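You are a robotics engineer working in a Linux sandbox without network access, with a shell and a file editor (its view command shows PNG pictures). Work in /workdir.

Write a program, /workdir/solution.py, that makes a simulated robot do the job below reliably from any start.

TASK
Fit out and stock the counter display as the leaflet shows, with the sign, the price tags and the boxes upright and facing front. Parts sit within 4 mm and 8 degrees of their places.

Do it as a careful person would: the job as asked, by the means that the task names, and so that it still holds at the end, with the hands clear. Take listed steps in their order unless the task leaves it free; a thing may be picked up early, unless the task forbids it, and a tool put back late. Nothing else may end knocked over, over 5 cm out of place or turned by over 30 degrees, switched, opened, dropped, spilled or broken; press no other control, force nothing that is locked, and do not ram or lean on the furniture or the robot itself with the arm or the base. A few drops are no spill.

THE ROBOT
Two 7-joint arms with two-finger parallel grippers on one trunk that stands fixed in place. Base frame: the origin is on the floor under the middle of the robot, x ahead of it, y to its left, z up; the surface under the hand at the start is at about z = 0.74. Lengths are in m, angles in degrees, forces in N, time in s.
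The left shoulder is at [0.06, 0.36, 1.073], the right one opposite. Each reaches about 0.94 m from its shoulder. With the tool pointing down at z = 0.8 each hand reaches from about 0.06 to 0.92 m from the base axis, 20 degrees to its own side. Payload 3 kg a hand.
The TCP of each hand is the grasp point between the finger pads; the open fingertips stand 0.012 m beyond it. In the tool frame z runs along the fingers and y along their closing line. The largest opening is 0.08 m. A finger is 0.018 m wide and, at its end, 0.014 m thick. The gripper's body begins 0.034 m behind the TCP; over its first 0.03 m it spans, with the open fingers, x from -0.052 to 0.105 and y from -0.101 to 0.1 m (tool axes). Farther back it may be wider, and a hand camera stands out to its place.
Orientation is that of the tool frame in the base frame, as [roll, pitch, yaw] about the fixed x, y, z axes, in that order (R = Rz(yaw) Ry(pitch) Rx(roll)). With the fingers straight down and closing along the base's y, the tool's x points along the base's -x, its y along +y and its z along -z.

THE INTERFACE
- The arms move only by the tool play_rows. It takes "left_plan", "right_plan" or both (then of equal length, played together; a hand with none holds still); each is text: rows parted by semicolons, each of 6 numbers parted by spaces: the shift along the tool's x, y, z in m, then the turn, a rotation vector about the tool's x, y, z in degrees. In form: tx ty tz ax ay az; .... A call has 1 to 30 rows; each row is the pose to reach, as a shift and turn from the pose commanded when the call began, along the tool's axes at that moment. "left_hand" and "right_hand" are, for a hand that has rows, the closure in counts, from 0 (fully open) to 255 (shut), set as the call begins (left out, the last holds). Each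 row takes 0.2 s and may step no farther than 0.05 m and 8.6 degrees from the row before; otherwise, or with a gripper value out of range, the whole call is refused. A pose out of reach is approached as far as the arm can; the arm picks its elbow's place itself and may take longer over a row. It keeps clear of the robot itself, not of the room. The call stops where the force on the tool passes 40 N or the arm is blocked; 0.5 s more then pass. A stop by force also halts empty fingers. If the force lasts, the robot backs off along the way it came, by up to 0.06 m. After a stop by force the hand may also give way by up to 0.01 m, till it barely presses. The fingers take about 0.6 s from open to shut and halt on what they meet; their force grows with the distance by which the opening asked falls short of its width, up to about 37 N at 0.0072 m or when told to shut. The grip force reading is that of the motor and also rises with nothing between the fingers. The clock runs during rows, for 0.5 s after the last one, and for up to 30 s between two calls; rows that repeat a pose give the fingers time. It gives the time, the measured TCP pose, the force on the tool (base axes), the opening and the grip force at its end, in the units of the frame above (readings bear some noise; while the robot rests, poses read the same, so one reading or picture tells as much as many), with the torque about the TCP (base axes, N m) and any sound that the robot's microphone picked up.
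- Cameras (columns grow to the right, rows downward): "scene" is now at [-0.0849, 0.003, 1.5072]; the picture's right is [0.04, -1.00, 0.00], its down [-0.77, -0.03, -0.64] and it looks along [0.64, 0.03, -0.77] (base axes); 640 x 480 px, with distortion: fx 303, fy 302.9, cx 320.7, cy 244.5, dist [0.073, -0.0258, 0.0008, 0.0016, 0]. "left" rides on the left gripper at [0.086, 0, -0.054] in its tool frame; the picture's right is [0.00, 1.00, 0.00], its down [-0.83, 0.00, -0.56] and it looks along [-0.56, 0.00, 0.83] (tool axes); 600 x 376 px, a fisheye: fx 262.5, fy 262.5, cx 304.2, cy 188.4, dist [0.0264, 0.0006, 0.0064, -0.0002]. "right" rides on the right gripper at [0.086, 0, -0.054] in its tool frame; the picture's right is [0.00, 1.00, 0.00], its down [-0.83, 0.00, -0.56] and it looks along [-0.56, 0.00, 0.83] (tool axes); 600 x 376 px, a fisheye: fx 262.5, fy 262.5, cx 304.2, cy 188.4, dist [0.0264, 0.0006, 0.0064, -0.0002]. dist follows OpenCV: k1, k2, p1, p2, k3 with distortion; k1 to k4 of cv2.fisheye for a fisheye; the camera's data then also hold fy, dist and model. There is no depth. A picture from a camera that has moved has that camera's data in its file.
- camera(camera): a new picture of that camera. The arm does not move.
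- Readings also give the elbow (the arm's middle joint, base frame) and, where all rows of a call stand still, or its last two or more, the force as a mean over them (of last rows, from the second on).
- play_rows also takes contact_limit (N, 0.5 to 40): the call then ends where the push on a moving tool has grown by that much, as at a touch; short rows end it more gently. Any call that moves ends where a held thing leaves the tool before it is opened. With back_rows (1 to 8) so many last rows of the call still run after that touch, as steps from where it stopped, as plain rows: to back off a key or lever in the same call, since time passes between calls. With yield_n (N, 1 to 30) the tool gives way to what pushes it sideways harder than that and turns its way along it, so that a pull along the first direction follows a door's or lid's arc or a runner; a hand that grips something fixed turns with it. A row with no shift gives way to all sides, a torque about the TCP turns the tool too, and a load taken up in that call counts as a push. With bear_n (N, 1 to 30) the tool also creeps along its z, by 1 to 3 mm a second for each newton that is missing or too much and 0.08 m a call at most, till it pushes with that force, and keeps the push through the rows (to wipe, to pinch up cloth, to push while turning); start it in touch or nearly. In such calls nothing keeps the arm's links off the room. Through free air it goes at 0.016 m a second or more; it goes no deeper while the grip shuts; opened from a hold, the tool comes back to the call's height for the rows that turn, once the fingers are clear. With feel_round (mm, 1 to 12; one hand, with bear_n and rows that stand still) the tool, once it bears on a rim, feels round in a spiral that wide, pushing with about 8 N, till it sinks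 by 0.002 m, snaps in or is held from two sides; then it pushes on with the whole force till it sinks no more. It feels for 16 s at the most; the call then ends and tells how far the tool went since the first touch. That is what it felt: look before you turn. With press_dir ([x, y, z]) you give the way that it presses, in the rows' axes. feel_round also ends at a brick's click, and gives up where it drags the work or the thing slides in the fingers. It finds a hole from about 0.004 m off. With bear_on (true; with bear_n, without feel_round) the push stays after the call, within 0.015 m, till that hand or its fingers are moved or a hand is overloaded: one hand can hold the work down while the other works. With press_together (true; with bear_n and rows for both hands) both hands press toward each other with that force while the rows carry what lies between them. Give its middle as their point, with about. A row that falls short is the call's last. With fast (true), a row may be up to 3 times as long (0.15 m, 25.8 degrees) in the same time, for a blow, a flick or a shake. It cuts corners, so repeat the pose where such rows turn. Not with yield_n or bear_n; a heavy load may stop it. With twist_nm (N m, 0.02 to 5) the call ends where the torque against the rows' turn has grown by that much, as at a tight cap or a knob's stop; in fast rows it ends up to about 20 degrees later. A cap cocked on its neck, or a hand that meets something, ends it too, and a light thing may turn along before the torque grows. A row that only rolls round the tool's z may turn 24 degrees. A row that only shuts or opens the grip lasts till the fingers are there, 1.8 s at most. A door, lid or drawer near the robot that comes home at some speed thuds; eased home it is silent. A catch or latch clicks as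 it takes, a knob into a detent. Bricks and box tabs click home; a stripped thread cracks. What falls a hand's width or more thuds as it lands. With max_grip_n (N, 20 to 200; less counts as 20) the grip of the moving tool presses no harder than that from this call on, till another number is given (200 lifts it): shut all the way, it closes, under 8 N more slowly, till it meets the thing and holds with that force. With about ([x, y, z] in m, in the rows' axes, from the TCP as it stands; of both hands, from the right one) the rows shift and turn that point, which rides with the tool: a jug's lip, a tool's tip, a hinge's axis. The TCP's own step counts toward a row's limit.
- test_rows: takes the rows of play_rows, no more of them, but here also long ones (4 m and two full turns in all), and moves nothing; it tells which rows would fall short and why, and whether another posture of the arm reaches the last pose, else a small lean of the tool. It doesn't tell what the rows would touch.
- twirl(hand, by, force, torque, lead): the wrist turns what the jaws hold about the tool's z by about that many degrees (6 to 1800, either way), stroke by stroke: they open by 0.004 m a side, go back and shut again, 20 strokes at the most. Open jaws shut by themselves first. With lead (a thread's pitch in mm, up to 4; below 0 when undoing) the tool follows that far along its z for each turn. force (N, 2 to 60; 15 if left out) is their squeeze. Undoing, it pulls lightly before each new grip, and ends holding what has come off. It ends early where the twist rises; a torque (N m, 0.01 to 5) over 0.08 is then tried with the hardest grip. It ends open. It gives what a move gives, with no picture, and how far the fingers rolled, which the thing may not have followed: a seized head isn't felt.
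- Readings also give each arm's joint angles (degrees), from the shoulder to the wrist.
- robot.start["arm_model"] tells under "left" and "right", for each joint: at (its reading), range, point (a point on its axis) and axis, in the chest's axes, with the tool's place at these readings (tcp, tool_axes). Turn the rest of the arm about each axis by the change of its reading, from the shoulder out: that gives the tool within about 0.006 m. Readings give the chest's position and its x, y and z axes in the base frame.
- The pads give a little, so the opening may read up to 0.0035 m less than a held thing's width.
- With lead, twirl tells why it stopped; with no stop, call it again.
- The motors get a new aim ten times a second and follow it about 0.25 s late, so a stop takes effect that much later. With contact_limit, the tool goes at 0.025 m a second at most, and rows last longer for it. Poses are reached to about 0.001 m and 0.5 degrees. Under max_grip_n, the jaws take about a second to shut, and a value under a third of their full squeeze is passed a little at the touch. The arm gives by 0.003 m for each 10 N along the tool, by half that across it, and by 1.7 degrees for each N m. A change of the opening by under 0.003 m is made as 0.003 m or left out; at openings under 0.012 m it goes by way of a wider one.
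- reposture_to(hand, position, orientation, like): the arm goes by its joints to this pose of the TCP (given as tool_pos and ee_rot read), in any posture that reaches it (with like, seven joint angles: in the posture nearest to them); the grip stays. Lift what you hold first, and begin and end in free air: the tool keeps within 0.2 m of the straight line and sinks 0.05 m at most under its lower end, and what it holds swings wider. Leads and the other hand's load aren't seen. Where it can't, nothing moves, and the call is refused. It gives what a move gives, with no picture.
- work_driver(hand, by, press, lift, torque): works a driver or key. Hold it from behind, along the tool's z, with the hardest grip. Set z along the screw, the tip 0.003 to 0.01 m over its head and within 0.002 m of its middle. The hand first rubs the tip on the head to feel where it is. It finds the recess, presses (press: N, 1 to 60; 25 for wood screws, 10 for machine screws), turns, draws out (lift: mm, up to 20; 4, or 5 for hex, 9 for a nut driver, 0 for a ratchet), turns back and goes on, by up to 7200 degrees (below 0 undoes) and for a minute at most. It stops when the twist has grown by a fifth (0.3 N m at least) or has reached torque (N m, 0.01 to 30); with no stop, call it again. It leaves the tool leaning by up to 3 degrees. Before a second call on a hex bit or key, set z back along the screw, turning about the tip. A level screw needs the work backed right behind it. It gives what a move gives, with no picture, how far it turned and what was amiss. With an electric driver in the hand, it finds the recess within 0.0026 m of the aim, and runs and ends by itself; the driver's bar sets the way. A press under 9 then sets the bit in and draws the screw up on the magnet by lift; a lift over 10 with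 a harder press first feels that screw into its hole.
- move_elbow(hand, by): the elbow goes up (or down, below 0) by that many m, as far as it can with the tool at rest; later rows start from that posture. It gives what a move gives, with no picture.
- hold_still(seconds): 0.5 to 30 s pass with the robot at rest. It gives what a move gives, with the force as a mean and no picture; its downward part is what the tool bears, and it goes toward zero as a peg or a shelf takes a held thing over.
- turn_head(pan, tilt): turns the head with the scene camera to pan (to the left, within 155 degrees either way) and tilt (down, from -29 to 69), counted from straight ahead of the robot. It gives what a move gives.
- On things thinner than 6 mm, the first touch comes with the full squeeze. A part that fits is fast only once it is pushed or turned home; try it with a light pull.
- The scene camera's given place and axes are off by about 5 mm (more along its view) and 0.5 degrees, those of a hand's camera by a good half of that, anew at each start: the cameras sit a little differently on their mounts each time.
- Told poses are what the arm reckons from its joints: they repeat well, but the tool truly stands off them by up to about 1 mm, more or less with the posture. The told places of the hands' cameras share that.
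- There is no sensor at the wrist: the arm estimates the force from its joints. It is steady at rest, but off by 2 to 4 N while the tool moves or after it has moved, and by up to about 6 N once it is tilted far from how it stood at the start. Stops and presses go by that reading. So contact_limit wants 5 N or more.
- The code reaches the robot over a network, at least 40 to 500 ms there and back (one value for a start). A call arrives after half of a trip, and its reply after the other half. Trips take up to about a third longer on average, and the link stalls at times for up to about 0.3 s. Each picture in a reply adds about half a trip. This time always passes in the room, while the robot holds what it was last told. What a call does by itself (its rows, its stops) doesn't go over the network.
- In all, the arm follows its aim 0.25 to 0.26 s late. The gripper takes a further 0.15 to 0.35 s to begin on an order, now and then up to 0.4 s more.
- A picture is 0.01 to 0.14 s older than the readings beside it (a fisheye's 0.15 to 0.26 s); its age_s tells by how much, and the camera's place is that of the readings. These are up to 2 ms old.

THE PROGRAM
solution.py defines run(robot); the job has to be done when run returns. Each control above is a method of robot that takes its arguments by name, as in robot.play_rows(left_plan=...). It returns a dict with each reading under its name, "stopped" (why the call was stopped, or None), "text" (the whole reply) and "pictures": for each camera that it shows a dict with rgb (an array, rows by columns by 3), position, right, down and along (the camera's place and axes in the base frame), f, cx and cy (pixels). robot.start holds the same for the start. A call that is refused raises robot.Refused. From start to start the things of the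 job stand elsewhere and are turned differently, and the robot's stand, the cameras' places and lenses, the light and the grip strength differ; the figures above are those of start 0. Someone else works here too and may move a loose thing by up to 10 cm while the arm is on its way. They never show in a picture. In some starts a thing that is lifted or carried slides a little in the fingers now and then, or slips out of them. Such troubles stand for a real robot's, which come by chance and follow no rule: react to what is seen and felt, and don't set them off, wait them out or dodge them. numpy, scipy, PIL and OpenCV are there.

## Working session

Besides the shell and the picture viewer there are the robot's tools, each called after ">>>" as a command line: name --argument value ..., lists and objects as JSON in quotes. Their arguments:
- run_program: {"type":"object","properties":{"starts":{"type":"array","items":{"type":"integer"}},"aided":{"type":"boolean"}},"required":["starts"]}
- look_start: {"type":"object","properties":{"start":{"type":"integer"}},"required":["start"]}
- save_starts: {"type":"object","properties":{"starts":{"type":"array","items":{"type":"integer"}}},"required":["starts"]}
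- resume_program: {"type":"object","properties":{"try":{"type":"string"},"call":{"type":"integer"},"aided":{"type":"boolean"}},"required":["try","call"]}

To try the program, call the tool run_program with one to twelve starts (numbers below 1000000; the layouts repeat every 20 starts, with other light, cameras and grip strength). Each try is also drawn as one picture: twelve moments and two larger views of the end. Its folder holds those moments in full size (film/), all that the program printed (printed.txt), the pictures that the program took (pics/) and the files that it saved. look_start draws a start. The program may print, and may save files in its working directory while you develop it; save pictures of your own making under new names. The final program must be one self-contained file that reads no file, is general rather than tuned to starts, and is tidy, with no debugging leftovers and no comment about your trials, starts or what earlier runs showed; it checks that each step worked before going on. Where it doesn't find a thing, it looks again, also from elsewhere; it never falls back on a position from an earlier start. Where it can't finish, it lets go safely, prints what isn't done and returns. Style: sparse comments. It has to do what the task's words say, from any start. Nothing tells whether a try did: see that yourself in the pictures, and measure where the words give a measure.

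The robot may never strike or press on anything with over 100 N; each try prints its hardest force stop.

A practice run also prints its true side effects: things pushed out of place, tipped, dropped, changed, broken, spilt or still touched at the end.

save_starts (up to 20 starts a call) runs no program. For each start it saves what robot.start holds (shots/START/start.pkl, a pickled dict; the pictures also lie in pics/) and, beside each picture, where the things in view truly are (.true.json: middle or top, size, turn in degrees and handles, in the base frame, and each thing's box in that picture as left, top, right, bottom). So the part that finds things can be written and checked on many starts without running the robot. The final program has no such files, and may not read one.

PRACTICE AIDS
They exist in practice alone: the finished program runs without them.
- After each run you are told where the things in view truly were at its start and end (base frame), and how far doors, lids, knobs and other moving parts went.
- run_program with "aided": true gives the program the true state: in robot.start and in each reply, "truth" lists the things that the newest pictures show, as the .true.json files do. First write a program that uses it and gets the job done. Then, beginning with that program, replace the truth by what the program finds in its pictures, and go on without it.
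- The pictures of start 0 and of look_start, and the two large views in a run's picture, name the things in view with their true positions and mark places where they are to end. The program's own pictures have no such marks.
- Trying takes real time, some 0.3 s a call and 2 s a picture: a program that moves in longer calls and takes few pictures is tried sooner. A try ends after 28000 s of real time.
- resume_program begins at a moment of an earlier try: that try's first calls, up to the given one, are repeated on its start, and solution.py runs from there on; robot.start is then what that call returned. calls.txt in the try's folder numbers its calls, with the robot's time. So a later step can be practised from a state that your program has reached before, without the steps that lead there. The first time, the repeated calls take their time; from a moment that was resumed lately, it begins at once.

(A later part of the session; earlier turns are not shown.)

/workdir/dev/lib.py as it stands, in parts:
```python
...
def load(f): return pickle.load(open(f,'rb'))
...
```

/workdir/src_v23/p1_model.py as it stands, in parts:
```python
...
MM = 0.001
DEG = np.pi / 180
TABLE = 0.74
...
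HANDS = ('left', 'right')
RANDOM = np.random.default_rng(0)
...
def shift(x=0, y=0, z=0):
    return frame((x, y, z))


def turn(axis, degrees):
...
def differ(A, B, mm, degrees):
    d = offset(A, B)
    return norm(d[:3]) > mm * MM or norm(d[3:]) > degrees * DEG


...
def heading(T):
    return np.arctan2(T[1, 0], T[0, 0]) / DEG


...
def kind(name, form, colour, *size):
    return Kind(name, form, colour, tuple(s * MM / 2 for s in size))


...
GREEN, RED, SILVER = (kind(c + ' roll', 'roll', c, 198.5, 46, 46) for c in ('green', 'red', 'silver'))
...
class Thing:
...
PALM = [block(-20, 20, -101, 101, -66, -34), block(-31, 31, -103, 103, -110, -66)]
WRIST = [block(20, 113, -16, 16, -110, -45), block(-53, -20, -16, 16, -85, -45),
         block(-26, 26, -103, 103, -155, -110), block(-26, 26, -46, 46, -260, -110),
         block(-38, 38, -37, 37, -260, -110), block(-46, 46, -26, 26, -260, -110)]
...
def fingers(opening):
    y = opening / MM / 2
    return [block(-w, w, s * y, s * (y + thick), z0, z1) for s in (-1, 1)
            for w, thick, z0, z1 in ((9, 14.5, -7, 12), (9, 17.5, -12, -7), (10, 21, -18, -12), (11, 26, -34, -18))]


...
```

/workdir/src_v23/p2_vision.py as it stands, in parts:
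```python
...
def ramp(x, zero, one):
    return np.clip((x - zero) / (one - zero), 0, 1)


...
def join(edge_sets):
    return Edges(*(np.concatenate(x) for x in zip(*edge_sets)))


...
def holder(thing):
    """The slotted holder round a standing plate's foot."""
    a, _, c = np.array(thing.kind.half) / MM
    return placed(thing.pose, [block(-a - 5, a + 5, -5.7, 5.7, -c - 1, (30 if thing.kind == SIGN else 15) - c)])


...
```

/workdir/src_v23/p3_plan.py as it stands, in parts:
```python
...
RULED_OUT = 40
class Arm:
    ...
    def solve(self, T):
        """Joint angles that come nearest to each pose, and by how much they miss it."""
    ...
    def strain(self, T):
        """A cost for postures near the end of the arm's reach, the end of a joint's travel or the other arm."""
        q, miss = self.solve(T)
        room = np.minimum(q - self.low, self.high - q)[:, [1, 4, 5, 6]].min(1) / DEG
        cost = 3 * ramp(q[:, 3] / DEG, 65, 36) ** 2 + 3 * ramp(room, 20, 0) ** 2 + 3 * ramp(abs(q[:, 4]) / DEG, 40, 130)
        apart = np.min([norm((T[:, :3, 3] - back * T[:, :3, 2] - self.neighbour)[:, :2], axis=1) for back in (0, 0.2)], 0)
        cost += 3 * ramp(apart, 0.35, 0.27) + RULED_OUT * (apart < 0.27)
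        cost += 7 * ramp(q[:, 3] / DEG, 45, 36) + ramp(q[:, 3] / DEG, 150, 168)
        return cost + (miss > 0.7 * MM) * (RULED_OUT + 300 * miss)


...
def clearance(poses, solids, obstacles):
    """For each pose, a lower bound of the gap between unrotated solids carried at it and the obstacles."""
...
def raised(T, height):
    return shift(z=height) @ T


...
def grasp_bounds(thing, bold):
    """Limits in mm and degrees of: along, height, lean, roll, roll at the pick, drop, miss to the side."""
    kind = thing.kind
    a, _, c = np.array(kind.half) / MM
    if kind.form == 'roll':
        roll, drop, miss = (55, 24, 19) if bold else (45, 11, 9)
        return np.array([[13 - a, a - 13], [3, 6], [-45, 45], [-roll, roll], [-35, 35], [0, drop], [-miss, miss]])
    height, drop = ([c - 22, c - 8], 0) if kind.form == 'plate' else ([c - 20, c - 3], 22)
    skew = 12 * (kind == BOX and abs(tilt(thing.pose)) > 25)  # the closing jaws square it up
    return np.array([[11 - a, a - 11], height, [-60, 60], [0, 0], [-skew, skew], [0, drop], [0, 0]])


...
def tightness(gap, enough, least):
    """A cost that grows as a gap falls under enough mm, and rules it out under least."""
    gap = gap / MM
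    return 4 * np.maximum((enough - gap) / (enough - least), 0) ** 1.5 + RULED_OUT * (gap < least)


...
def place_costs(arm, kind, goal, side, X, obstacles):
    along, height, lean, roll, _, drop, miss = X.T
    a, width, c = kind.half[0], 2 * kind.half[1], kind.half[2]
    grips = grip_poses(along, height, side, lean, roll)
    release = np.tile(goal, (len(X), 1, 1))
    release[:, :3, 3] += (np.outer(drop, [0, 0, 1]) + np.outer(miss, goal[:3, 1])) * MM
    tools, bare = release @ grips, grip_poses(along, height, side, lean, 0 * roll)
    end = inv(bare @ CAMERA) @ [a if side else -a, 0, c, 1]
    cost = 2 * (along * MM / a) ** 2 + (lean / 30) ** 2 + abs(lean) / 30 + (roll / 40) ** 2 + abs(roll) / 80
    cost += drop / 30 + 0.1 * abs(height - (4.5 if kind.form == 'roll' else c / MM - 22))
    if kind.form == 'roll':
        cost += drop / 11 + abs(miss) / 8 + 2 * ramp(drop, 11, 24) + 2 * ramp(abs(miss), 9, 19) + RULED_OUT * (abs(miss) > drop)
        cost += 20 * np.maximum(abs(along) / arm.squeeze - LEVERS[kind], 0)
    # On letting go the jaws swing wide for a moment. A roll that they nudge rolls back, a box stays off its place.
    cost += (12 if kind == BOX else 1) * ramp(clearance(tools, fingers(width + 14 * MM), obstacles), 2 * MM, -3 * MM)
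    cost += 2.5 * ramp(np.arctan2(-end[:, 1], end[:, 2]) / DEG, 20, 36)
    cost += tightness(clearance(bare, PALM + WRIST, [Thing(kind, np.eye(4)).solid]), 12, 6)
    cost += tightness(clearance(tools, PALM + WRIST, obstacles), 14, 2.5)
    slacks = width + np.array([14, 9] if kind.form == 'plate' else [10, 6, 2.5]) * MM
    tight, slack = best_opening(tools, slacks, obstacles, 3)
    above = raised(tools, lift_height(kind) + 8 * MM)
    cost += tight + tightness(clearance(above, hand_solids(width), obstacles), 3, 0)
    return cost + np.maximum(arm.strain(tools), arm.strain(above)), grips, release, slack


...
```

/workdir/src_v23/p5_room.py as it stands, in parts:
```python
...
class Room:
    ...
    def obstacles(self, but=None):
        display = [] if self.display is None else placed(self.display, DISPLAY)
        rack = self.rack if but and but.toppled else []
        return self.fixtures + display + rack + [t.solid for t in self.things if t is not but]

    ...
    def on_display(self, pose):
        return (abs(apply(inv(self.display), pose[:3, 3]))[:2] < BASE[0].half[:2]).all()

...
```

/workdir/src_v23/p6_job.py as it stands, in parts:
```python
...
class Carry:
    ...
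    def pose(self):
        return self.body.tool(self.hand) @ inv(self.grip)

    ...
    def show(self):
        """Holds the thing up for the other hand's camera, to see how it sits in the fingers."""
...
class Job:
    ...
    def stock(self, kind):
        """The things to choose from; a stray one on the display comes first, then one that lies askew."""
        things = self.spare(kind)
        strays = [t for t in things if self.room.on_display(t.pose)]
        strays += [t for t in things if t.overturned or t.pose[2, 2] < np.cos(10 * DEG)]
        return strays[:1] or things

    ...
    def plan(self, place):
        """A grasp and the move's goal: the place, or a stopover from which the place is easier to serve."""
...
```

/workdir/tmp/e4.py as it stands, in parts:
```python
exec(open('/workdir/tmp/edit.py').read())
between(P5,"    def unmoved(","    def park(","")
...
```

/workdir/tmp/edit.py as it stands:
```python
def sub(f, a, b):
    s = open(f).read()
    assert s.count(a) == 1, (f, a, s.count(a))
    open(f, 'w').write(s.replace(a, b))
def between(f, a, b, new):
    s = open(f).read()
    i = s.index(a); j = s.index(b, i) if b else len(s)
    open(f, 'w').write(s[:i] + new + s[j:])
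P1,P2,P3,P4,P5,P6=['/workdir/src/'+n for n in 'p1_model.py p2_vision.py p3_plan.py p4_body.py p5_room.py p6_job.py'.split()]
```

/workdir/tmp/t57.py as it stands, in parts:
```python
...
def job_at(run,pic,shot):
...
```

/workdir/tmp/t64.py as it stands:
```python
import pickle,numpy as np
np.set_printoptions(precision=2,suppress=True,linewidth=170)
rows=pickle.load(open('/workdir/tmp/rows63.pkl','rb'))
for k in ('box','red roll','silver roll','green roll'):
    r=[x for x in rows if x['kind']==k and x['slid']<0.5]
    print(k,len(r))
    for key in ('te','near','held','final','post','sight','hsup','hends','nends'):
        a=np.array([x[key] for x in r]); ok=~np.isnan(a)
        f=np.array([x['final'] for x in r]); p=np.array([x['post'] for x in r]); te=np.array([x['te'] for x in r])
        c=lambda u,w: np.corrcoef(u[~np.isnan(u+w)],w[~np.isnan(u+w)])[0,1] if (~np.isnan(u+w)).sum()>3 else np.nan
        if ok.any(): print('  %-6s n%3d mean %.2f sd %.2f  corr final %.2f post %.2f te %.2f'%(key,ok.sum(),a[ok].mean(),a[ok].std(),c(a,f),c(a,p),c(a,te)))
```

```bash
cd /workdir && cat > tmp/t61.py <<'E'
import sys
args=sys.argv[1:]; sys.argv=sys.argv[:1]+['x']
exec(open('/workdir/tmp/t57.py').read())
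def setup(run,shot,x,y,yaw,dy=0,dx=0,squeeze=30):
    job,_=job_at(run,0,shot); room=job.room; room.display=shift(x,y,TABLE)@turn('z',yaw)
    for t in room.things: t.pose=shift(dx,dy)@t.pose
    room.rack=[s for t in room.things if t.kind.form=='plate' for s in holder(t)]
    for a in job.body.arms.values(): a.squeeze=squeeze
    return job
def force(job,place):
    t=max(job.stock(place.kind),key=lambda t:-abs(t.pose[1,3])); job.emptied.append(Thing(t.kind,t.pose)); t.pose=job.room.display@place.pose; job.done[place.name]=t
def sim(job,only=None):
    room=job.room; out=[]; t0=time.time()
    for place in job.steps:
        if only and not any(o in place.name for o in only): force(job,place); continue
        for k in range(3):
            try: g,via=job.plan(place)
            except Setback as s: out.append('**%s FAIL**'%place.name); force(job,place); break
            if not room.on_display(g.thing.pose): job.emptied.append(Thing(g.thing.kind,g.thing.pose))
            g.thing.pose=via
            end=not differ(via,room.display@place.pose,1,1)
            if g.cost>8 or not end: out.append('%s %s%.0f%s'%(place.name,g.hand[0],g.cost,'' if end else '(via)'))
            if end: job.done[place.name]=g.thing; break
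    print((room.display[:2,3]).round(3),'%.0f:'%heading(room.display),'; '.join(out),'(%.0f s)'%(time.time()-t0),flush=True)
if args and args[0]=='a':
    for x,y,yaw,dy in ((0.715,-0.005,-95,0),(0.715,-0.005,-85,0),(0.715,0.2,-95,0.16),(0.715,0.2,-85,0.16),(0.715,0.09,-90,0.06)):
        sim(setup('050_start234',14,x,y,yaw,dy,0.01))
    for x,y,yaw,dy in ((0.56,-0.005,-95,-0.02),(0.56,0.2,-85,0.16)):
        sim(setup('051_start233',13,x,y,yaw,dy))
elif args and args[0]=='b':
    for x,y,yaw,dy in ((0.755,-0.03,-8,-0.1),(0.755,-0.03,8,-0.1),(0.755,0.07,0,-0.05),(0.755,0.22,8,0.06),(0.755,0.22,-8,0.06),(0.65,0.1,0,0)):
        sim(setup('050_start227',7,x,y,yaw,dy))
E
export OMP_NUM_THREADS=1 OPENBLAS_NUM_THREADS=1; (timeout 1700 python3 tmp/t61.py a > tmp/o1.txt 2>&1 &  timeout 1700 python3 tmp/t61.py b > tmp/o2.txt 2>&1; wait); cat tmp/o1.txt tmp/o2.txt
```

```text
Still running in the background as job /tmp/bash_jobs.1000/0be394c30bba (pid 15197).
```

```bash
cd /workdir && cat tmp/o1.txt tmp/o2.txt
```

```text
[ 0.71 -0.01] -95: sign r9 (96 s)
[ 0.71 -0.01] -85: sign l9; silver roll, back l8 (97 s)
[0.71 0.2 ] -95: **sign FAIL** (97 s)
[0.71 0.2 ] -85: silver roll, back l8 (78 s)
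[0.71 0.09] -90: sign l20 (92 s)
[ 0.56 -0.01] -95: silver roll, back l9 (87 s)
[0.56 0.2 ] -85: red tag l12; top box, front l7(via); silver roll, back l3(via); silver roll, back r12 (176 s)
[ 0.76 -0.03] -8: green roll, back r18 (198 s)
[ 0.76 -0.03] 8: red tag r4(via); green roll, back r19; green roll, front r9 (231 s)
[0.76 0.07] 0: red tag r5(via); **green roll, back FAIL**; green roll, front r11; green roll, top r12 (220 s)
[0.76 0.22] 8: green tag r4(via); red tag l7(via); green roll, back l11; green roll, front l12; green roll, top r3(via); red roll, back l8 (244 s)
[0.76 0.22] -8: green tag r4(via); red tag l7(via); top box, front l9; green roll, back l17; green roll, front l11; green roll, top r2(via) (341 s)
```

```bash
cd /workdir && cat > tmp/t62.py <<'E'
import sys
part=int(sys.argv[1]); sys.argv=sys.argv[:1]
exec(open('/workdir/tmp/t61.py').read())
cases=[(x,y,yaw) for x in (0.72,0.745) for y in (-0.03,0.03,0.09) for yaw in (-7,0,7)]
for x,y,yaw in cases[part::2]:
    job=setup('050_start227',7,x,y,yaw,max(y-0.135,-0.11),0.03,22)
    for place in job.steps:
        if place.name=='green roll, back': break
        force(job,place)
    print(x,y,yaw,end=' '); r=show(job,place)
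    if r and differ(r[1],job.room.display@place.pose,1,1):
        r[0].thing.pose=r[1]; print('      then',end=' '); show(job,place)
    sys.stdout.flush()
E
export OMP_NUM_THREADS=1 OPENBLAS_NUM_THREADS=1; (timeout 570 python3 tmp/t62.py 0 > tmp/o1.txt 2>&1 &  timeout 570 python3 tmp/t62.py 1 > tmp/o2.txt 2>&1; wait); cat tmp/o1.txt tmp/o2.txt; grep -h 'green roll, back:' runs/05[012]_start{220,240,227,247,228,248,168}/log.txt 2>/dev/null
```

```text
0.72 -0.03 -7 green roll, back: r c16.1 s-68 cam+1 ln-3 rl44 pickrl0 wide72 rel[ 0. -9. 22.] thing[ 0.72 -0.32]
0.72 -0.03 7 green roll, back: r c2.4 s-70 cam-1 ln0 rl9 pickrl0 wide72 rel[-225. -210.  -61.] thing[ 0.72 -0.32]
      then green roll, back: l c8.3 s74 cam+1 ln13 rl-35 pickrl9 wide72 rel[ 0.  2. 11.] thing[ 0.62 -0.15]
0.72 0.03 0 green roll, back: r c17.1 s-65 cam+1 ln-0 rl44 pickrl-0 wide72 rel[ 0. -9. 24.] thing[ 0.72 -0.31]
0.72 0.09 -7 green roll, back: r c2.4 s-51 cam-1 ln0 rl11 pickrl0 wide72 rel[-225. -210.  -59.] thing[ 0.72 -0.34]
      then green roll, back: l c17.0 s57 cam+1 ln19 rl-0 pickrl7 wide72 rel[ 0. -1. 11.] thing[0.6 0. ]
0.72 0.09 7 green roll, back: r c2.5 s-53 cam-1 ln-1 rl10 pickrl0 wide72 rel[-225. -211.  -59.] thing[ 0.72 -0.34]
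      then green roll, back: l c5.5 s75 cam+1 ln11 rl-23 pickrl11 wide72 rel[0. 0. 6.] thing[ 0.62 -0.03]
0.745 -0.03 0 green roll, back: r c17.6 s-69 cam+1 ln-0 rl44 pickrl-1 wide72 rel[  0. -10.  24.] thing[ 0.72 -0.32]
0.72 -0.03 0 green roll, back: r c16.3 s-62 cam+1 ln-0 rl44 pickrl1 wide72 rel[ 0. -9. 23.] thing[ 0.72 -0.32]
0.72 0.03 -7 green roll, back: r c16.8 s-69 cam+1 ln-0 rl43 pickrl-0 wide72 rel[  0. -10.  22.] thing[ 0.72 -0.31]
0.72 0.03 7 green roll, back: r c2.6 s-49 cam-1 ln2 rl11 pickrl-0 wide72 rel[-225. -210.  -57.] thing[ 0.72 -0.31]
      then green roll, back: l c6.9 s72 cam+1 ln11 rl-25 pickrl8 wide72 rel[ 0. -0.  7.] thing[ 0.62 -0.09]
0.72 0.09 0 green roll, back: r c2.5 s-51 cam-1 ln0 rl10 pickrl-0 wide72 rel[-225. -210.  -60.] thing[ 0.72 -0.34]
      then green roll, back: l c9.6 s58 cam+1 ln16 rl1 pickrl7 wide72 rel[ 0. -7. 10.] thing[ 0.61 -0.01]
0.745 -0.03 -7 green roll, back: r c17.3 s-63 cam+1 ln0 rl42 pickrl0 wide72 rel[  0. -12.  22.] thing[ 0.72 -0.32]
0.745 -0.03 7 green roll, back: r c17.8 s-68 cam+1 ln-0 rl44 pickrl-3 wide72 rel[ 0. -8. 23.] thing[ 0.72 -0.32]
green roll, back: r c2.4 s-72 cam-1 ln0 rl10 rel[-210 -61] t=865
green roll, back: l c14.9 s58 cam+1 ln18 rl-0 rel[2 3] t=950
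green roll, back: r c2.4 s-71 cam-1 ln0 rl10 rel[-210 -61] t=770
green roll, back: l c14.1 s59 cam+1 ln19 rl0 rel[-0 4] t=850
green roll, back: l c18.1 s-69 cam+1 ln-0 rl44 rel[-10 23] t=855
green roll, back: l c18.1 s-68 cam+1 ln0 rl41 rel[-12 21] t=944
green roll, back: l c16.9 s-70 cam+1 ln-5 rl41 rel[-13 18] t=919
green roll, back: l c15.5 s-68 cam+1 ln-3 rl42 rel[-9 20] t=778
green roll, back: l c16.7 s-62 cam+1 ln-1 rl43 rel[-11 23] t=970
```

```bash
cd /workdir && cat > tmp/t63.py <<'E'
import sys
part=int(sys.argv[1]); sys.argv=sys.argv[:1]
exec(open('/workdir/tmp/t61.py').read())
from scipy.optimize import differential_evolution
cases=[(0.745,0.04,0),(0.745,0.09,0),(0.755,0.07,0),(0.745,0.07,-7),(0.745,0.07,7),(0.765,0.1,0)]
for x,y,yaw in cases[part::2]:
    job=setup('050_start227',7,x,y,yaw,max(y-0.135,-0.11),0.03,25); room=job.room
    for place in job.steps:
        if place.name=='green roll, back': break
        force(job,place)
    goal=room.display@place.pose; obs=room.obstacles(None); low,high=grasp_bounds(job.stock(GREEN)[0],True).T
    for hand,side in product(HANDS,(0,180)):
        arm=job.body.arms[hand]; X=RANDOM.uniform(low,high,(4000,len(low))); X[:,5]=np.maximum(X[:,5],abs(X[:,6]))
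        for size in (0.1,0.06,0.04,0.02,0.01,0):
            c=place_costs(arm,GREEN,goal,side,X,obs)[0]; X=X[np.argsort(c)[:12]]
            if size: M=np.repeat(X,40,0); X=np.r_[X,(M+RANDOM.normal(size=M.shape)*(RANDOM.random(M.shape)<0.5)*size*(high-low)).clip(low,high)]
        c,grips,rel,slack=place_costs(arm,GREEN,goal,side,X[:1],obs); T=rel@grips; q,miss=arm.solve(np.r_[T,raised(T,0.035)])
        print(x,y,yaw,hand,side,'c%.1f'%c[0],X[0].round(0),'miss',(miss/MM).round(1),'q',(q[0]/DEG).round(0),'palm %.1f fing %.1f'%(clearance(T,PALM+WRIST,obs)[0]/MM,clearance(T,fingers(slack[0]),obs)[0]/MM),flush=True)
E
export OMP_NUM_THREADS=1 OPENBLAS_NUM_THREADS=1; (timeout 570 python3 tmp/t63.py 0 > tmp/o1.txt 2>&1 &  timeout 570 python3 tmp/t63.py 1 > tmp/o2.txt 2>&1; wait); cat tmp/o1.txt tmp/o2.txt; python3 -c "
import pickle;s=pickle.load(open('/workdir/shots/7/start.pkl','rb'));print(s['arm_model']['left'])"
```

```text
0.745 0.04 0 left 0 c63.5 [-72.   6.  -7.  38.   4.  18.  -1.] miss [0. 0.] q [ 25.  61.   0.  56. -38.  77.  36.] palm -15.8 fing 3.0
0.745 0.04 0 left 180 c59.9 [-65.   4.  -8.  43. -23.  20.  -5.] miss [0. 0.] q [  27.   67.    0.   47.  -42.   83. -145.] palm -5.4 fing 6.1
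0.745 0.04 0 right 0 c66.9 [-80.   4. -11.  33.  26.  23. -10.] miss [0. 0.] q [32. 67.  0. 50. 34. 40. 13.] palm -15.9 fing 9.4
0.745 0.04 0 right 180 c61.4 [-57.   6. -14.  41. -15.  24. -11.] miss [0. 0.] q [  31.   71.    0.   45.   45.   37. -174.] palm -3.1 fing 12.1
0.755 0.07 0 left 0 c62.4 [-86.   6.   0.  35. -14.  24. -10.] miss [0. 0.] q [ 23.  63.   0.  50. -32.  84.  32.] palm -10.4 fing 11.0
0.755 0.07 0 left 180 c58.5 [-49.   5. -11.  41. -11.  18. -14.] miss [0. 0.] q [  24.   67.    0.   45.  -42.   78. -147.] palm -0.7 fing 5.8
0.755 0.07 0 right 0 c100.5 [ 34.   5.  -8.  18.  11.  14. -12.] miss [129.6 128.7] q [30. 73.  0. 36. 14. 55. 25.] palm 2.9 fing 16.2
0.755 0.07 0 right 180 c71.5 [-86.   5. -17.  33. -10.  24. -12.] miss [0. 0.] q [  35.   71.    0.   45.   28.   33. -160.] palm -16.2 fing 3.8
0.745 0.07 7 left 0 c16.8 [ 22.   6.   1. -55. -31.  19.  14.] miss [0. 0.] q [  1.  69.   0.  48.  60.  70. -19.] palm 4.4 fing 3.0
0.745 0.07 7 left 180 c9.2 [ 73.   6. -16. -36. -35.  14.   8.] miss [0. 0.] q [   6.   70.    0.   45.   42.   47. -187.] palm 11.4 fing 4.4
0.745 0.07 7 right 0 c98.7 [34.  4. -7. 14. 30. 11. -8.] miss [131.8 131.1] q [32. 72.  0. 36. 11. 58. 21.] palm 3.7 fing 14.5
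0.745 0.07 7 right 180 c69.2 [-78.   6. -15.  36.  -0.  24.  -7.] miss [0. 0.] q [  34.   70.    0.   46.   38.   38. -173.] palm -15.3 fing 7.5
0.745 0.09 0 left 0 c62.6 [43.  6. -8.  3. 32.  1. -1.] miss [25.1 24.7] q [12. 72.  0. 36. -5. 64. 14.] palm 9.2 fing 14.2
0.745 0.09 0 left 180 c56.6 [-68.   5.  -3.  43. -16.  21.  -8.] miss [0. 0.] q [  23.   64.    0.   50.  -40.   85. -147.] palm -0.0 fing 8.7
0.745 0.09 0 right 0 c100.9 [ 31.   5.  -8.  24.  30.  23. -14.] miss [119.7 118.7] q [31. 73.  0. 36. 20. 53. 23.] palm 2.8 fing 20.9
0.745 0.09 0 right 180 c98.7 [ 37.   6.  -9.  15. -18.  11.  -4.] miss [139.3 138.4] q [  32.   73.    0.   36.    9.   55. -150.] palm 2.6 fing 15.4
0.745 0.07 -7 left 0 c61.7 [-78.   6.   1.  35. -35.  24. -11.] miss [0. 0.] q [ 23.  62.   0.  53. -33.  80.  27.] palm -9.7 fing 12.5
0.745 0.07 -7 left 180 c17.8 [-64.   6.  -3.  40.  12.  23. -17.] miss [0. 0.] q [  25.   66.    0.   47.  -39.   81. -152.] palm 4.3 fing 12.7
0.745 0.07 -7 right 0 c96.5 [ 34.   6.  -8.  19.  16.  18. -13.] miss [114. 113.] q [29. 73.  0. 36. 13. 53. 32.] palm 4.2 fing 19.0
0.745 0.07 -7 right 180 c70.0 [-64.   6. -12.  51.  25.  24. -19.] miss [0. 0.] q [  32.   73.    0.   43.   59.   33. -178.] palm -7.5 fing 8.3
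0.765 0.1 0 left 0 c63.3 [-78.   5.  -5.  38. -29.  24.  -2.] miss [0. 0.] q [ 21.  59.   0.  58. -39.  77.  33.] palm -13.7 fing 4.2
0.765 0.1 0 left 180 c57.7 [-51.   5. -10.  42.  20.  17. -10.] miss [0. 0.] q [  22.   66.    0.   48.  -44.   77. -147.] palm -2.9 fing 4.5
0.765 0.1 0 right 0 c107.2 [ 32.   5.  -8.  21. -22.  21. -11.] miss [147.6 146.7] q [31. 73.  0. 36. 17. 53. 25.] palm 3.5 fing 20.7
0.765 0.1 0 right 180 c104.5 [ 37.   5. -11.  20. -22.  19. -12.] miss [145.3 144.2] q [  32.   73.    0.   36.   13.   50. -153.] palm 2.6 fing 19.2
{'at': [1.45, -13.44, 4.56, 136.09, 1.26, 57.3, 5.26], 'range': [[-164.0, 164.0], [-99.0, 99.0], [-164.0, 164.0], [6.0, 174.0], [-164.0, 164.0], [-33.0, 179.0], [-209.0, 119.0]], 'point': [[0.06, 0.36, 0.0], [0.06, 0.36, 0.0], [-0.0134, 0.3619, 0.3073], [0.0664, 0.3533, 0.3265], [0.4324, 0.3181, 0.1885], [0.4324, 0.3181, 0.1885], [0.5201, 0.3102, 0.0815]], 'axis': [[0.0, 0.0, -1.0], [0.0252, 0.9997, 0.0], [0.2324, -0.0059, -0.9726], [0.1025, 0.9946, 0.0185], [-0.8382, 0.0763, 0.54], [0.0907, 0.9959, 0.0], [-0.0003, 0.0, 1.0]], 'slides': [False, False, False, False, False, False, False], 'tcp': [0.5201, 0.3101, -0.0185], 'tool_axes': [[-1.0, -0.0011, -0.0003], [-0.0011, 1.0, 0.0], [0.0003, 0.0, -1.0]]}
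```

```bash
cd /workdir && python3 - <<'E'
s=open('tmp/t63.py').read()
a=s.index("        for size in"); b=s.index("        c,grips")
s=s[:a]+'''        X=X[:1200]; c=place_costs(arm,GREEN,goal,side,X,obs)[0]; o=np.argsort(c)[:100]; X,c=X[o],c[o]; tr=[]
        for it in range(60):
            i,j,k=RANDOM.integers(0,len(X),(3,len(X))); o=np.argsort(c)
            M=(X+0.6*(X[o[i//10]]-X)+0.7*(X[j]-X[k])).clip(low,high); M[:,5]=np.maximum(M[:,5],abs(M[:,6])); cm=place_costs(arm,GREEN,goal,side,M,obs)[0]
            w=cm<c; X[w],c[w]=M[w],cm[w]
            if it%10==9: tr.append(int(c.min()))
        X=X[np.argsort(c)]; print(tr,end=' ')
'''+s[b:]
s=s.replace("product(HANDS,(0,180))","(('left',0),('left',180),('right',180))")
open('tmp/t64.py','w').write(s)
E
export OMP_NUM_THREADS=1 OPENBLAS_NUM_THREADS=1; time (timeout 570 python3 tmp/t64.py 0 > tmp/o1.txt 2>&1 &  timeout 570 python3 tmp/t64.py 1 > tmp/o2.txt 2>&1; wait); cat tmp/o1.txt tmp/o2.txt
```

```text
[68, 65, 65, 65, 65, 65] 0.745 0.04 0 left 0 c65.5 [39.  6. -8.  2.  6.  0. -0.] miss [32.7 32.2] q [15. 72.  0. 36. -4. 64. 16.] palm 6.0 fing 13.9
[64, 63, 62, 59, 59, 59] 0.745 0.04 0 left 180 c59.7 [-59.   5. -10.  41.  28.  24. -12.] miss [0. 0.] q [  27.   65.    0.   49.  -42.   79. -144.] palm -1.4 fing 11.9
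[64, 61, 61, 61, 61, 61] 0.745 0.04 0 right 180 c61.2 [-57.   6. -14.  42.  34.  24. -10.] miss [0. 0.] q [  31.   71.    0.   45.   46.   36. -174.] palm -3.2 fing 12.1
[68, 66, 66, 66, 66, 66] 0.755 0.07 0 left 0 c66.2 [40.  6. -8.  2. 35.  0.  0.] miss [35.6 35.2] q [13. 72.  0. 36. -4. 64. 14.] palm 6.4 fing 13.7
[60, 59, 58, 58, 58, 58] 0.755 0.07 0 left 180 c58.1 [-68.   6.  -5.  40.  25.  16.  -9.] miss [0. 0.] q [  24.   66.    0.   47.  -39.   82. -147.] palm -3.5 fing 5.9
[97, 86, 84, 82, 82, 82] 0.755 0.07 0 right 180 c82.1 [-79.   5. -10.  54. -35.  24. -17.] miss [0. 0.] q [  31.   74.    0.   42.   64.   41. -186.] palm -20.8 fing 6.9
[57, 19, 17, 17, 16, 16] 0.745 0.07 7 left 0 c16.7 [ 25.   6.   0. -55.  22.  19.  17.] miss [0. 0.] q [  0.  69.   0.  47.  60.  70. -18.] palm 6.8 fing 3.0
[9, 8, 8, 8, 8, 8] 0.745 0.07 7 left 180 c8.4 [ 68.   6. -14. -34. -30.  11.   9.] miss [0. 0.] q [   6.   70.    0.   45.   39.   48. -185.] palm 8.7 fing 3.1
[96, 95, 95, 95, 94, 94] 0.745 0.07 7 right 180 c95.0 [ 39.   6. -13.  22.  15.  24.  -9.] miss [111.7 110.6] q [  32.   73.    0.   36.   17.   50. -162.] palm 3.1 fing 23.2
[64, 63, 62, 62, 62, 62] 0.745 0.09 0 left 0 c62.2 [40.  6. -8.  2. -1.  1. -0.] miss [21.  20.6] q [12. 72.  0. 36. -4. 64. 13.] palm 5.7 fing 14.5
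[61, 58, 57, 56, 56, 56] 0.745 0.09 0 left 180 c56.3 [-48.   5. -11.  42.  26.  16. -12.] miss [0. 0.] q [  23.   61.    0.   57.  -45.   74. -144.] palm -1.1 fing 3.5
[82, 76, 75, 73, 71, 71] 0.745 0.09 0 right 180 c71.6 [-86.   6. -19.  33.  -0.  24. -11.] miss [0. 0.] q [  36.   71.    0.   45.   26.   31. -156.] palm -16.2 fing 3.4
[62, 62, 61, 61, 61, 61] 0.745 0.07 -7 left 0 c61.5 [-86.   6.   1.  36.   7.  24.  -9.] miss [0. 0.] q [ 24.  60.   0.  55. -34.  80.  28.] palm -10.1 fing 10.8
[58, 57, 56, 56, 56, 55] 0.745 0.07 -7 left 180 c56.0 [-49.   6. -10.  41.  30.  14. -11.] miss [0. 0.] q [  24.   64.    0.   53.  -45.   72. -149.] palm -0.9 fing 2.9
[72, 70, 69, 69, 69, 69] 0.745 0.07 -7 right 180 c69.8 [-65.   6. -11.  52.   5.  24. -19.] miss [0. 0.] q [  32.   73.    0.   43.   63.   33. -181.] palm -7.9 fing 7.9
[63, 63, 62, 62, 62, 62] 0.765 0.1 0 left 0 c62.1 [-86.   6.   0.  35. -35.  24. -10.] miss [0. 0.] q [ 21.  61.   0.  52. -33.  82.  30.] palm -10.4 fing 11.2
[59, 57, 26, 24, 19, 18] 0.765 0.1 0 left 180 c18.9 [-61.   6.  -6.  39.  -6.  23. -18.] miss [0. 0.] q [  22.   66.    0.   46.  -39.   80. -149.] palm 2.8 fing 13.1
[105, 104, 103, 103, 103, 103] 0.765 0.1 0 right 180 c103.8 [ 38.   6. -12.  22.   8.  24.  -9.] miss [140.4 139.2] q [  32.   73.    0.   36.   15.   48. -154.] palm 2.6 fing 22.9
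real	0m44.438s
user	1m27.152s
sys	0m0.179s
```

```bash
cd /workdir && python3 - <<'E'
exec(open('/workdir/tmp/edit.py').read())
sub(P3,"return 4 * np.maximum((enough - gap) / (enough - least), 0) ** 1.5 + RULED_OUT * (gap < least)","return 4 * np.maximum((enough - gap) / (enough - least), 0) ** 1.5 + (gap < least) * (RULED_OUT + 2 * (least - gap))")
sub(P3,"(RULED_OUT + 300 * miss)","(RULED_OUT + 2 * miss / MM)")
E
export OMP_NUM_THREADS=1 OPENBLAS_NUM_THREADS=1; time (timeout 570 python3 tmp/t63.py 0 > tmp/o1.txt 2>&1 &  timeout 570 python3 tmp/t63.py 1 > tmp/o2.txt 2>&1; wait); cat tmp/o1.txt tmp/o2.txt | grep 180
```

```text
0.745 0.04 0 left 180 c62.6 [-59.   6.  -9.  40. -34.  24. -17.] miss [0. 0.] q [  27.   67.    0.   44.  -40.   82. -146.] palm 1.4 fing 12.9
0.745 0.04 0 right 180 c69.8 [-60.   4. -10.  39.   4.  24. -19.] miss [0. 0.] q [  30.   72.    0.   42.   41.   43. -171.] palm -0.1 fing 12.0
0.755 0.07 0 left 180 c63.0 [-63.   4.  -7.  39. -14.  22. -17.] miss [0. 0.] q [  24.   67.    0.   45.  -39.   82. -148.] palm 0.8 fing 10.7
0.755 0.07 0 right 180 c109.0 [-86.   5. -16.  33.  -9.  24. -12.] miss [0. 0.] q [  34.   71.    0.   44.   28.   35. -160.] palm -16.1 fing 4.1
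0.745 0.07 7 left 180 c9.2 [ 73.   6. -16. -36. -35.  14.   8.] miss [0. 0.] q [   6.   70.    0.   45.   42.   47. -187.] palm 11.4 fing 4.4
0.745 0.07 7 right 180 c94.4 [-59.   6. -15.  46.  -9.  23. -16.] miss [0.6 0. ] q [  32.   76.    0.   36.   51.   42. -180.] palm -7.2 fing 9.5
0.745 0.09 0 left 180 c16.9 [-67.   5.  -2.  43. -16.  23. -11.] miss [0. 0.] q [  24.   66.    0.   47.  -39.   86. -148.] palm 3.0 fing 11.4
0.745 0.09 0 right 180 c113.2 [-86.   5. -19.  32. -27.  24. -14.] miss [0. 0.] q [  36.   71.    0.   46.   25.   31. -156.] palm -17.4 fing 3.0
0.745 0.07 -7 left 180 c17.4 [-64.   6.  -4.  40. -12.  22. -15.] miss [0. 0.] q [  25.   65.    0.   48.  -40.   80. -151.] palm 2.8 fing 11.7
0.745 0.07 -7 right 180 c84.7 [-64.   6.  -9.  47.  22.  24. -19.] miss [0. 0.] q [  31.   76.    0.   36.   50.   38. -171.] palm -3.5 fing 9.7
0.765 0.1 0 left 180 c20.6 [-60.   6.  -6.  38.   3.  22. -19.] miss [0. 0.] q [  22.   68.    0.   43.  -38.   81. -150.] palm 2.7 fing 12.2
0.765 0.1 0 right 180 c183.0 [-85.   6. -24.  32.  29.  24. -16.] miss [5.6 2.1] q [  36.   77.    0.   36.   18.   29. -149.] palm -19.6 fing 1.8
real	0m37.770s
user	1m14.335s
sys	0m0.356s
```

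```bash
cd /workdir && python3 - <<'E'
exec(open('/workdir/tmp/edit.py').read())
sub(P3,"(55, 24, 19) if bold","(55, 32, 19) if bold")
sub(P3,"""        cost += drop / 11 + abs(miss) / 8 + 2 * ramp(drop, 11, 24) + 2 * ramp(abs(miss), 9, 19) + RULED_OUT * (abs(miss) > drop)
""","""        cost += np.interp(drop, (0, 11, 24, 32), (0, 1, 4.2, 10)) + np.interp(abs(miss), (0, 9, 19), (0, 1.1, 4.4))
        cost += RULED_OUT * (abs(miss) > drop)
""")
s=open('tmp/t62.py').read()
s=s.replace("cases=[(x,y,yaw) for x in (0.72,0.745) for y in (-0.03,0.03,0.09) for yaw in (-7,0,7)]","cases=[(0.745,0.04,0),(0.745,0.09,0),(0.755,0.07,0),(0.745,0.05,-7),(0.765,0.05,0),(0.765,0.1,0),(0.741,0.135,2),(0.723,0.112,-8),(0.699,-0.027,1),(0.78,0.12,0)]")
s=s.replace("print(x,y,yaw,end=' '); r=show(job,place)","print(x,y,yaw,end=' '); t0=time.time(); r=show(job,place); print('      %.0f s'%(time.time()-t0))")
open('tmp/t62.py','w').write(s)
E
export OMP_NUM_THREADS=1 OPENBLAS_NUM_THREADS=1; time (timeout 570 python3 tmp/t62.py 0 > tmp/o1.txt 2>&1 &  timeout 570 python3 tmp/t62.py 1 > tmp/o2.txt 2>&1; wait); cat tmp/o1.txt tmp/o2.txt
```

```text
0.745 0.04 0 green roll, back: r c2.4 s-70 cam-1 ln0 rl9 pickrl0 wide72 rel[-225. -210.  -60.] thing[ 0.72 -0.39]
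      82 s
      then green roll, back: l c23.1 s-59 cam+1 ln9 rl39 pickrl7 wide72 rel[  0. -19.  24.] thing[ 0.63 -0.06]
0.755 0.07 0 green roll, back: r c2.4 s-70 cam-1 ln0 rl9 pickrl0 wide72 rel[-225. -210.  -61.] thing[ 0.72 -0.36]
      85 s
      then green roll, back: l c25.0 s-58 cam+1 ln9 rl47 pickrl13 wide72 rel[ 0. -4. 32.] thing[ 0.64 -0.03]
0.765 0.05 0 green roll, back: r c2.4 s-51 cam-1 ln0 rl10 pickrl-0 wide72 rel[-225. -211.  -59.] thing[ 0.72 -0.38]
      86 s
      then green roll, back: l c29.1 s-53 cam+1 ln14 rl40 pickrl10 wide72 rel[  0. -19.  31.] thing[ 0.65 -0.05]
0.741 0.135 2 green roll, back: r c2.8 s-50 cam-1 ln-0 rl12 pickrl1 wide72 rel[-225. -210.  -55.] thing[ 0.72 -0.39]
      90 s
      then green roll, back: l c14.3 s60 cam+1 ln19 rl-0 pickrl9 wide72 rel[-0. -4.  9.] thing[0.63 0.03]
0.699 -0.027 1 green roll, back: r c3.0 s-53 cam-1 ln-0 rl12 pickrl0 wide72 rel[-225. -210.  -54.] thing[ 0.72 -0.49]
      52 s
      then green roll, back: l c9.8 s76 cam+1 ln15 rl-36 pickrl10 wide72 rel[-0.  2. 12.] thing[ 0.59 -0.13]
0.745 0.09 0 green roll, back: r c2.4 s-70 cam-1 ln0 rl9 pickrl0 wide72 rel[-225. -210.  -60.] thing[ 0.72 -0.34]
      84 s
      then green roll, back: l c19.0 s-65 cam+1 ln3 rl41 pickrl10 wide72 rel[  0. -14.  23.] thing[ 0.63 -0.01]
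0.745 0.05 -7 green roll, back: r c2.6 s-51 cam-1 ln-0 rl10 pickrl-0 wide72 rel[-225. -211.  -58.] thing[ 0.72 -0.38]
      84 s
      then green roll, back: l c20.1 s-62 cam+1 ln6 rl40 pickrl11 wide72 rel[  0. -15.  24.] thing[ 0.62 -0.04]
0.765 0.1 0 green roll, back: r c2.4 s-53 cam-1 ln1 rl10 pickrl0 wide72 rel[-225. -210.  -61.] thing[ 0.72 -0.33]
      87 s
      then green roll, back: l c24.1 s-60 cam+1 ln8 rl47 pickrl11 wide72 rel[ 0. -4. 31.] thing[ 0.65 -0.  ]
0.723 0.112 -8 green roll, back: r c2.4 s-55 cam-1 ln2 rl10 pickrl0 wide72 rel[-225. -210.  -61.] thing[ 0.72 -0.23]
      88 s
      then green roll, back: l c16.2 s-70 cam+1 ln-3 rl44 pickrl8 wide72 rel[ 0. -9. 21.] thing[0.6  0.03]
0.78 0.12 0 green roll, back: r c2.5 s-71 cam-1 ln0 rl9 pickrl0 wide72 rel[-225. -210.  -61.] thing[ 0.72 -0.31]
      99 s
      then green roll, back: l c23.3 s-58 cam+1 ln10 rl41 pickrl10 wide72 rel[  0. -17.  27.] thing[0.67 0.02]
real	9m26.821s
user	17m54.409s
sys	0m1.100s
```

```bash
cd /workdir && grep -n -B3 -A22 'green roll, back:' runs/052_start168/log.txt | grep -v -E 'reposture|hold_still' | cut -c1-170 | head -50
```

```text
201-  down p104 #509 short1.1 F[-1.3 0.7 -0.9]  q[4 14 15 124 -5 43 15]
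202-  post p105 #514 sup0.97 [1.1 1.2 -0.1 0.0 0.5 0.3] e0.98 true[-0.5 -0.3 0.3] y-0 t0
203-  note p105 #514 off [1.0 1.1 -0.1 -0.0 0.5 0.3] true[0.5 0.9 0.2] y-0 t0
204:green roll, back: l c16.7 s-62 cam+1 ln-1 rl43 rel[-11 23] t=970
207-  pre p106 #519 sup0.90 [-0.7 1.2 0.0 0.0 0.1 -0.2] e0.84 
208-  near p107 #525 sup0.75 [-0.7 0.2 -0.0 0.0 -0.0 -0.1] e1.00 
209-  gripped p108 #531 op43.3 F[-1.8 0.4 1.5]  d[0.0 0.0 0.0 0.0 -0.0 0.0]
210-  slide p109 #533 m0.97 [0.0 0.0 0.0]
211-  watch p109 #533 op43.3 F[-1.9 -0.2 -0.3]  d[0.0 0.0 0.0 0.0 -0.0 0.0]
212-  slide p110 #535 m0.92 [0.4 0.2 -4.4]
213-  watch p110 #535 op43.3 F[-3.3 -1.7 -2.1]  d[-0.1 -0.2 -5.0 0.0 4.4 -0.2]
214-  sight p110 #535 sup0.78/140 [-0.6 0.1 0.1 -0.1]
215-  down p110 #539 short1.0 F[-3.0 -0.8 -2.2]  q[28 56 -10 67 -37 71 -150]
216-  post p111 #544 sup0.68 [-2.2 -1.1 0.0 -0.0 0.0 -0.7] e1.00 
217-  note p111 #544 off [-2.1 -1.1 0.0 -0.0 0.0 -0.7] 
218-green roll, front: r c8.8 s-71 cam-1 ln0 rl42 rel[-11 12] t=1054
219-  pre p112 #548 sup0.97 [-0.3 0.3 -0.1 -0.0 -0.2 -0.1] e0.97 
220-  near p113 #554 sup0.82 [0.2 0.1 -0.2 0.0 -0.0 -0.1] e0.94 
221-  gripped p114 #557 op43.4 F[1.8 -1.4 -1.8]  d[-0.0 -0.0 0.0 -0.0 0.0 0.0]
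222-  slide p115 #559 m0.46 [-0.5 -1.7 6.1]
223-  watch p115 #559 op43.3 F[0.5 -2.6 -3.8]  d[-0.0 -0.0 0.0 -0.0 0.0 0.0]
224-  slide p116 #561 m0.23 [-2.9 2.2 -2.0]
225-  watch p116 #561 op43.4 F[2.2 2.2 -2.1]  d[-0.0 -0.0 0.0 -0.0 0.0 0.0]
226-  sight p116 #561 sup0.77/309 [0.5 -0.9 -0.1 0.1]
```

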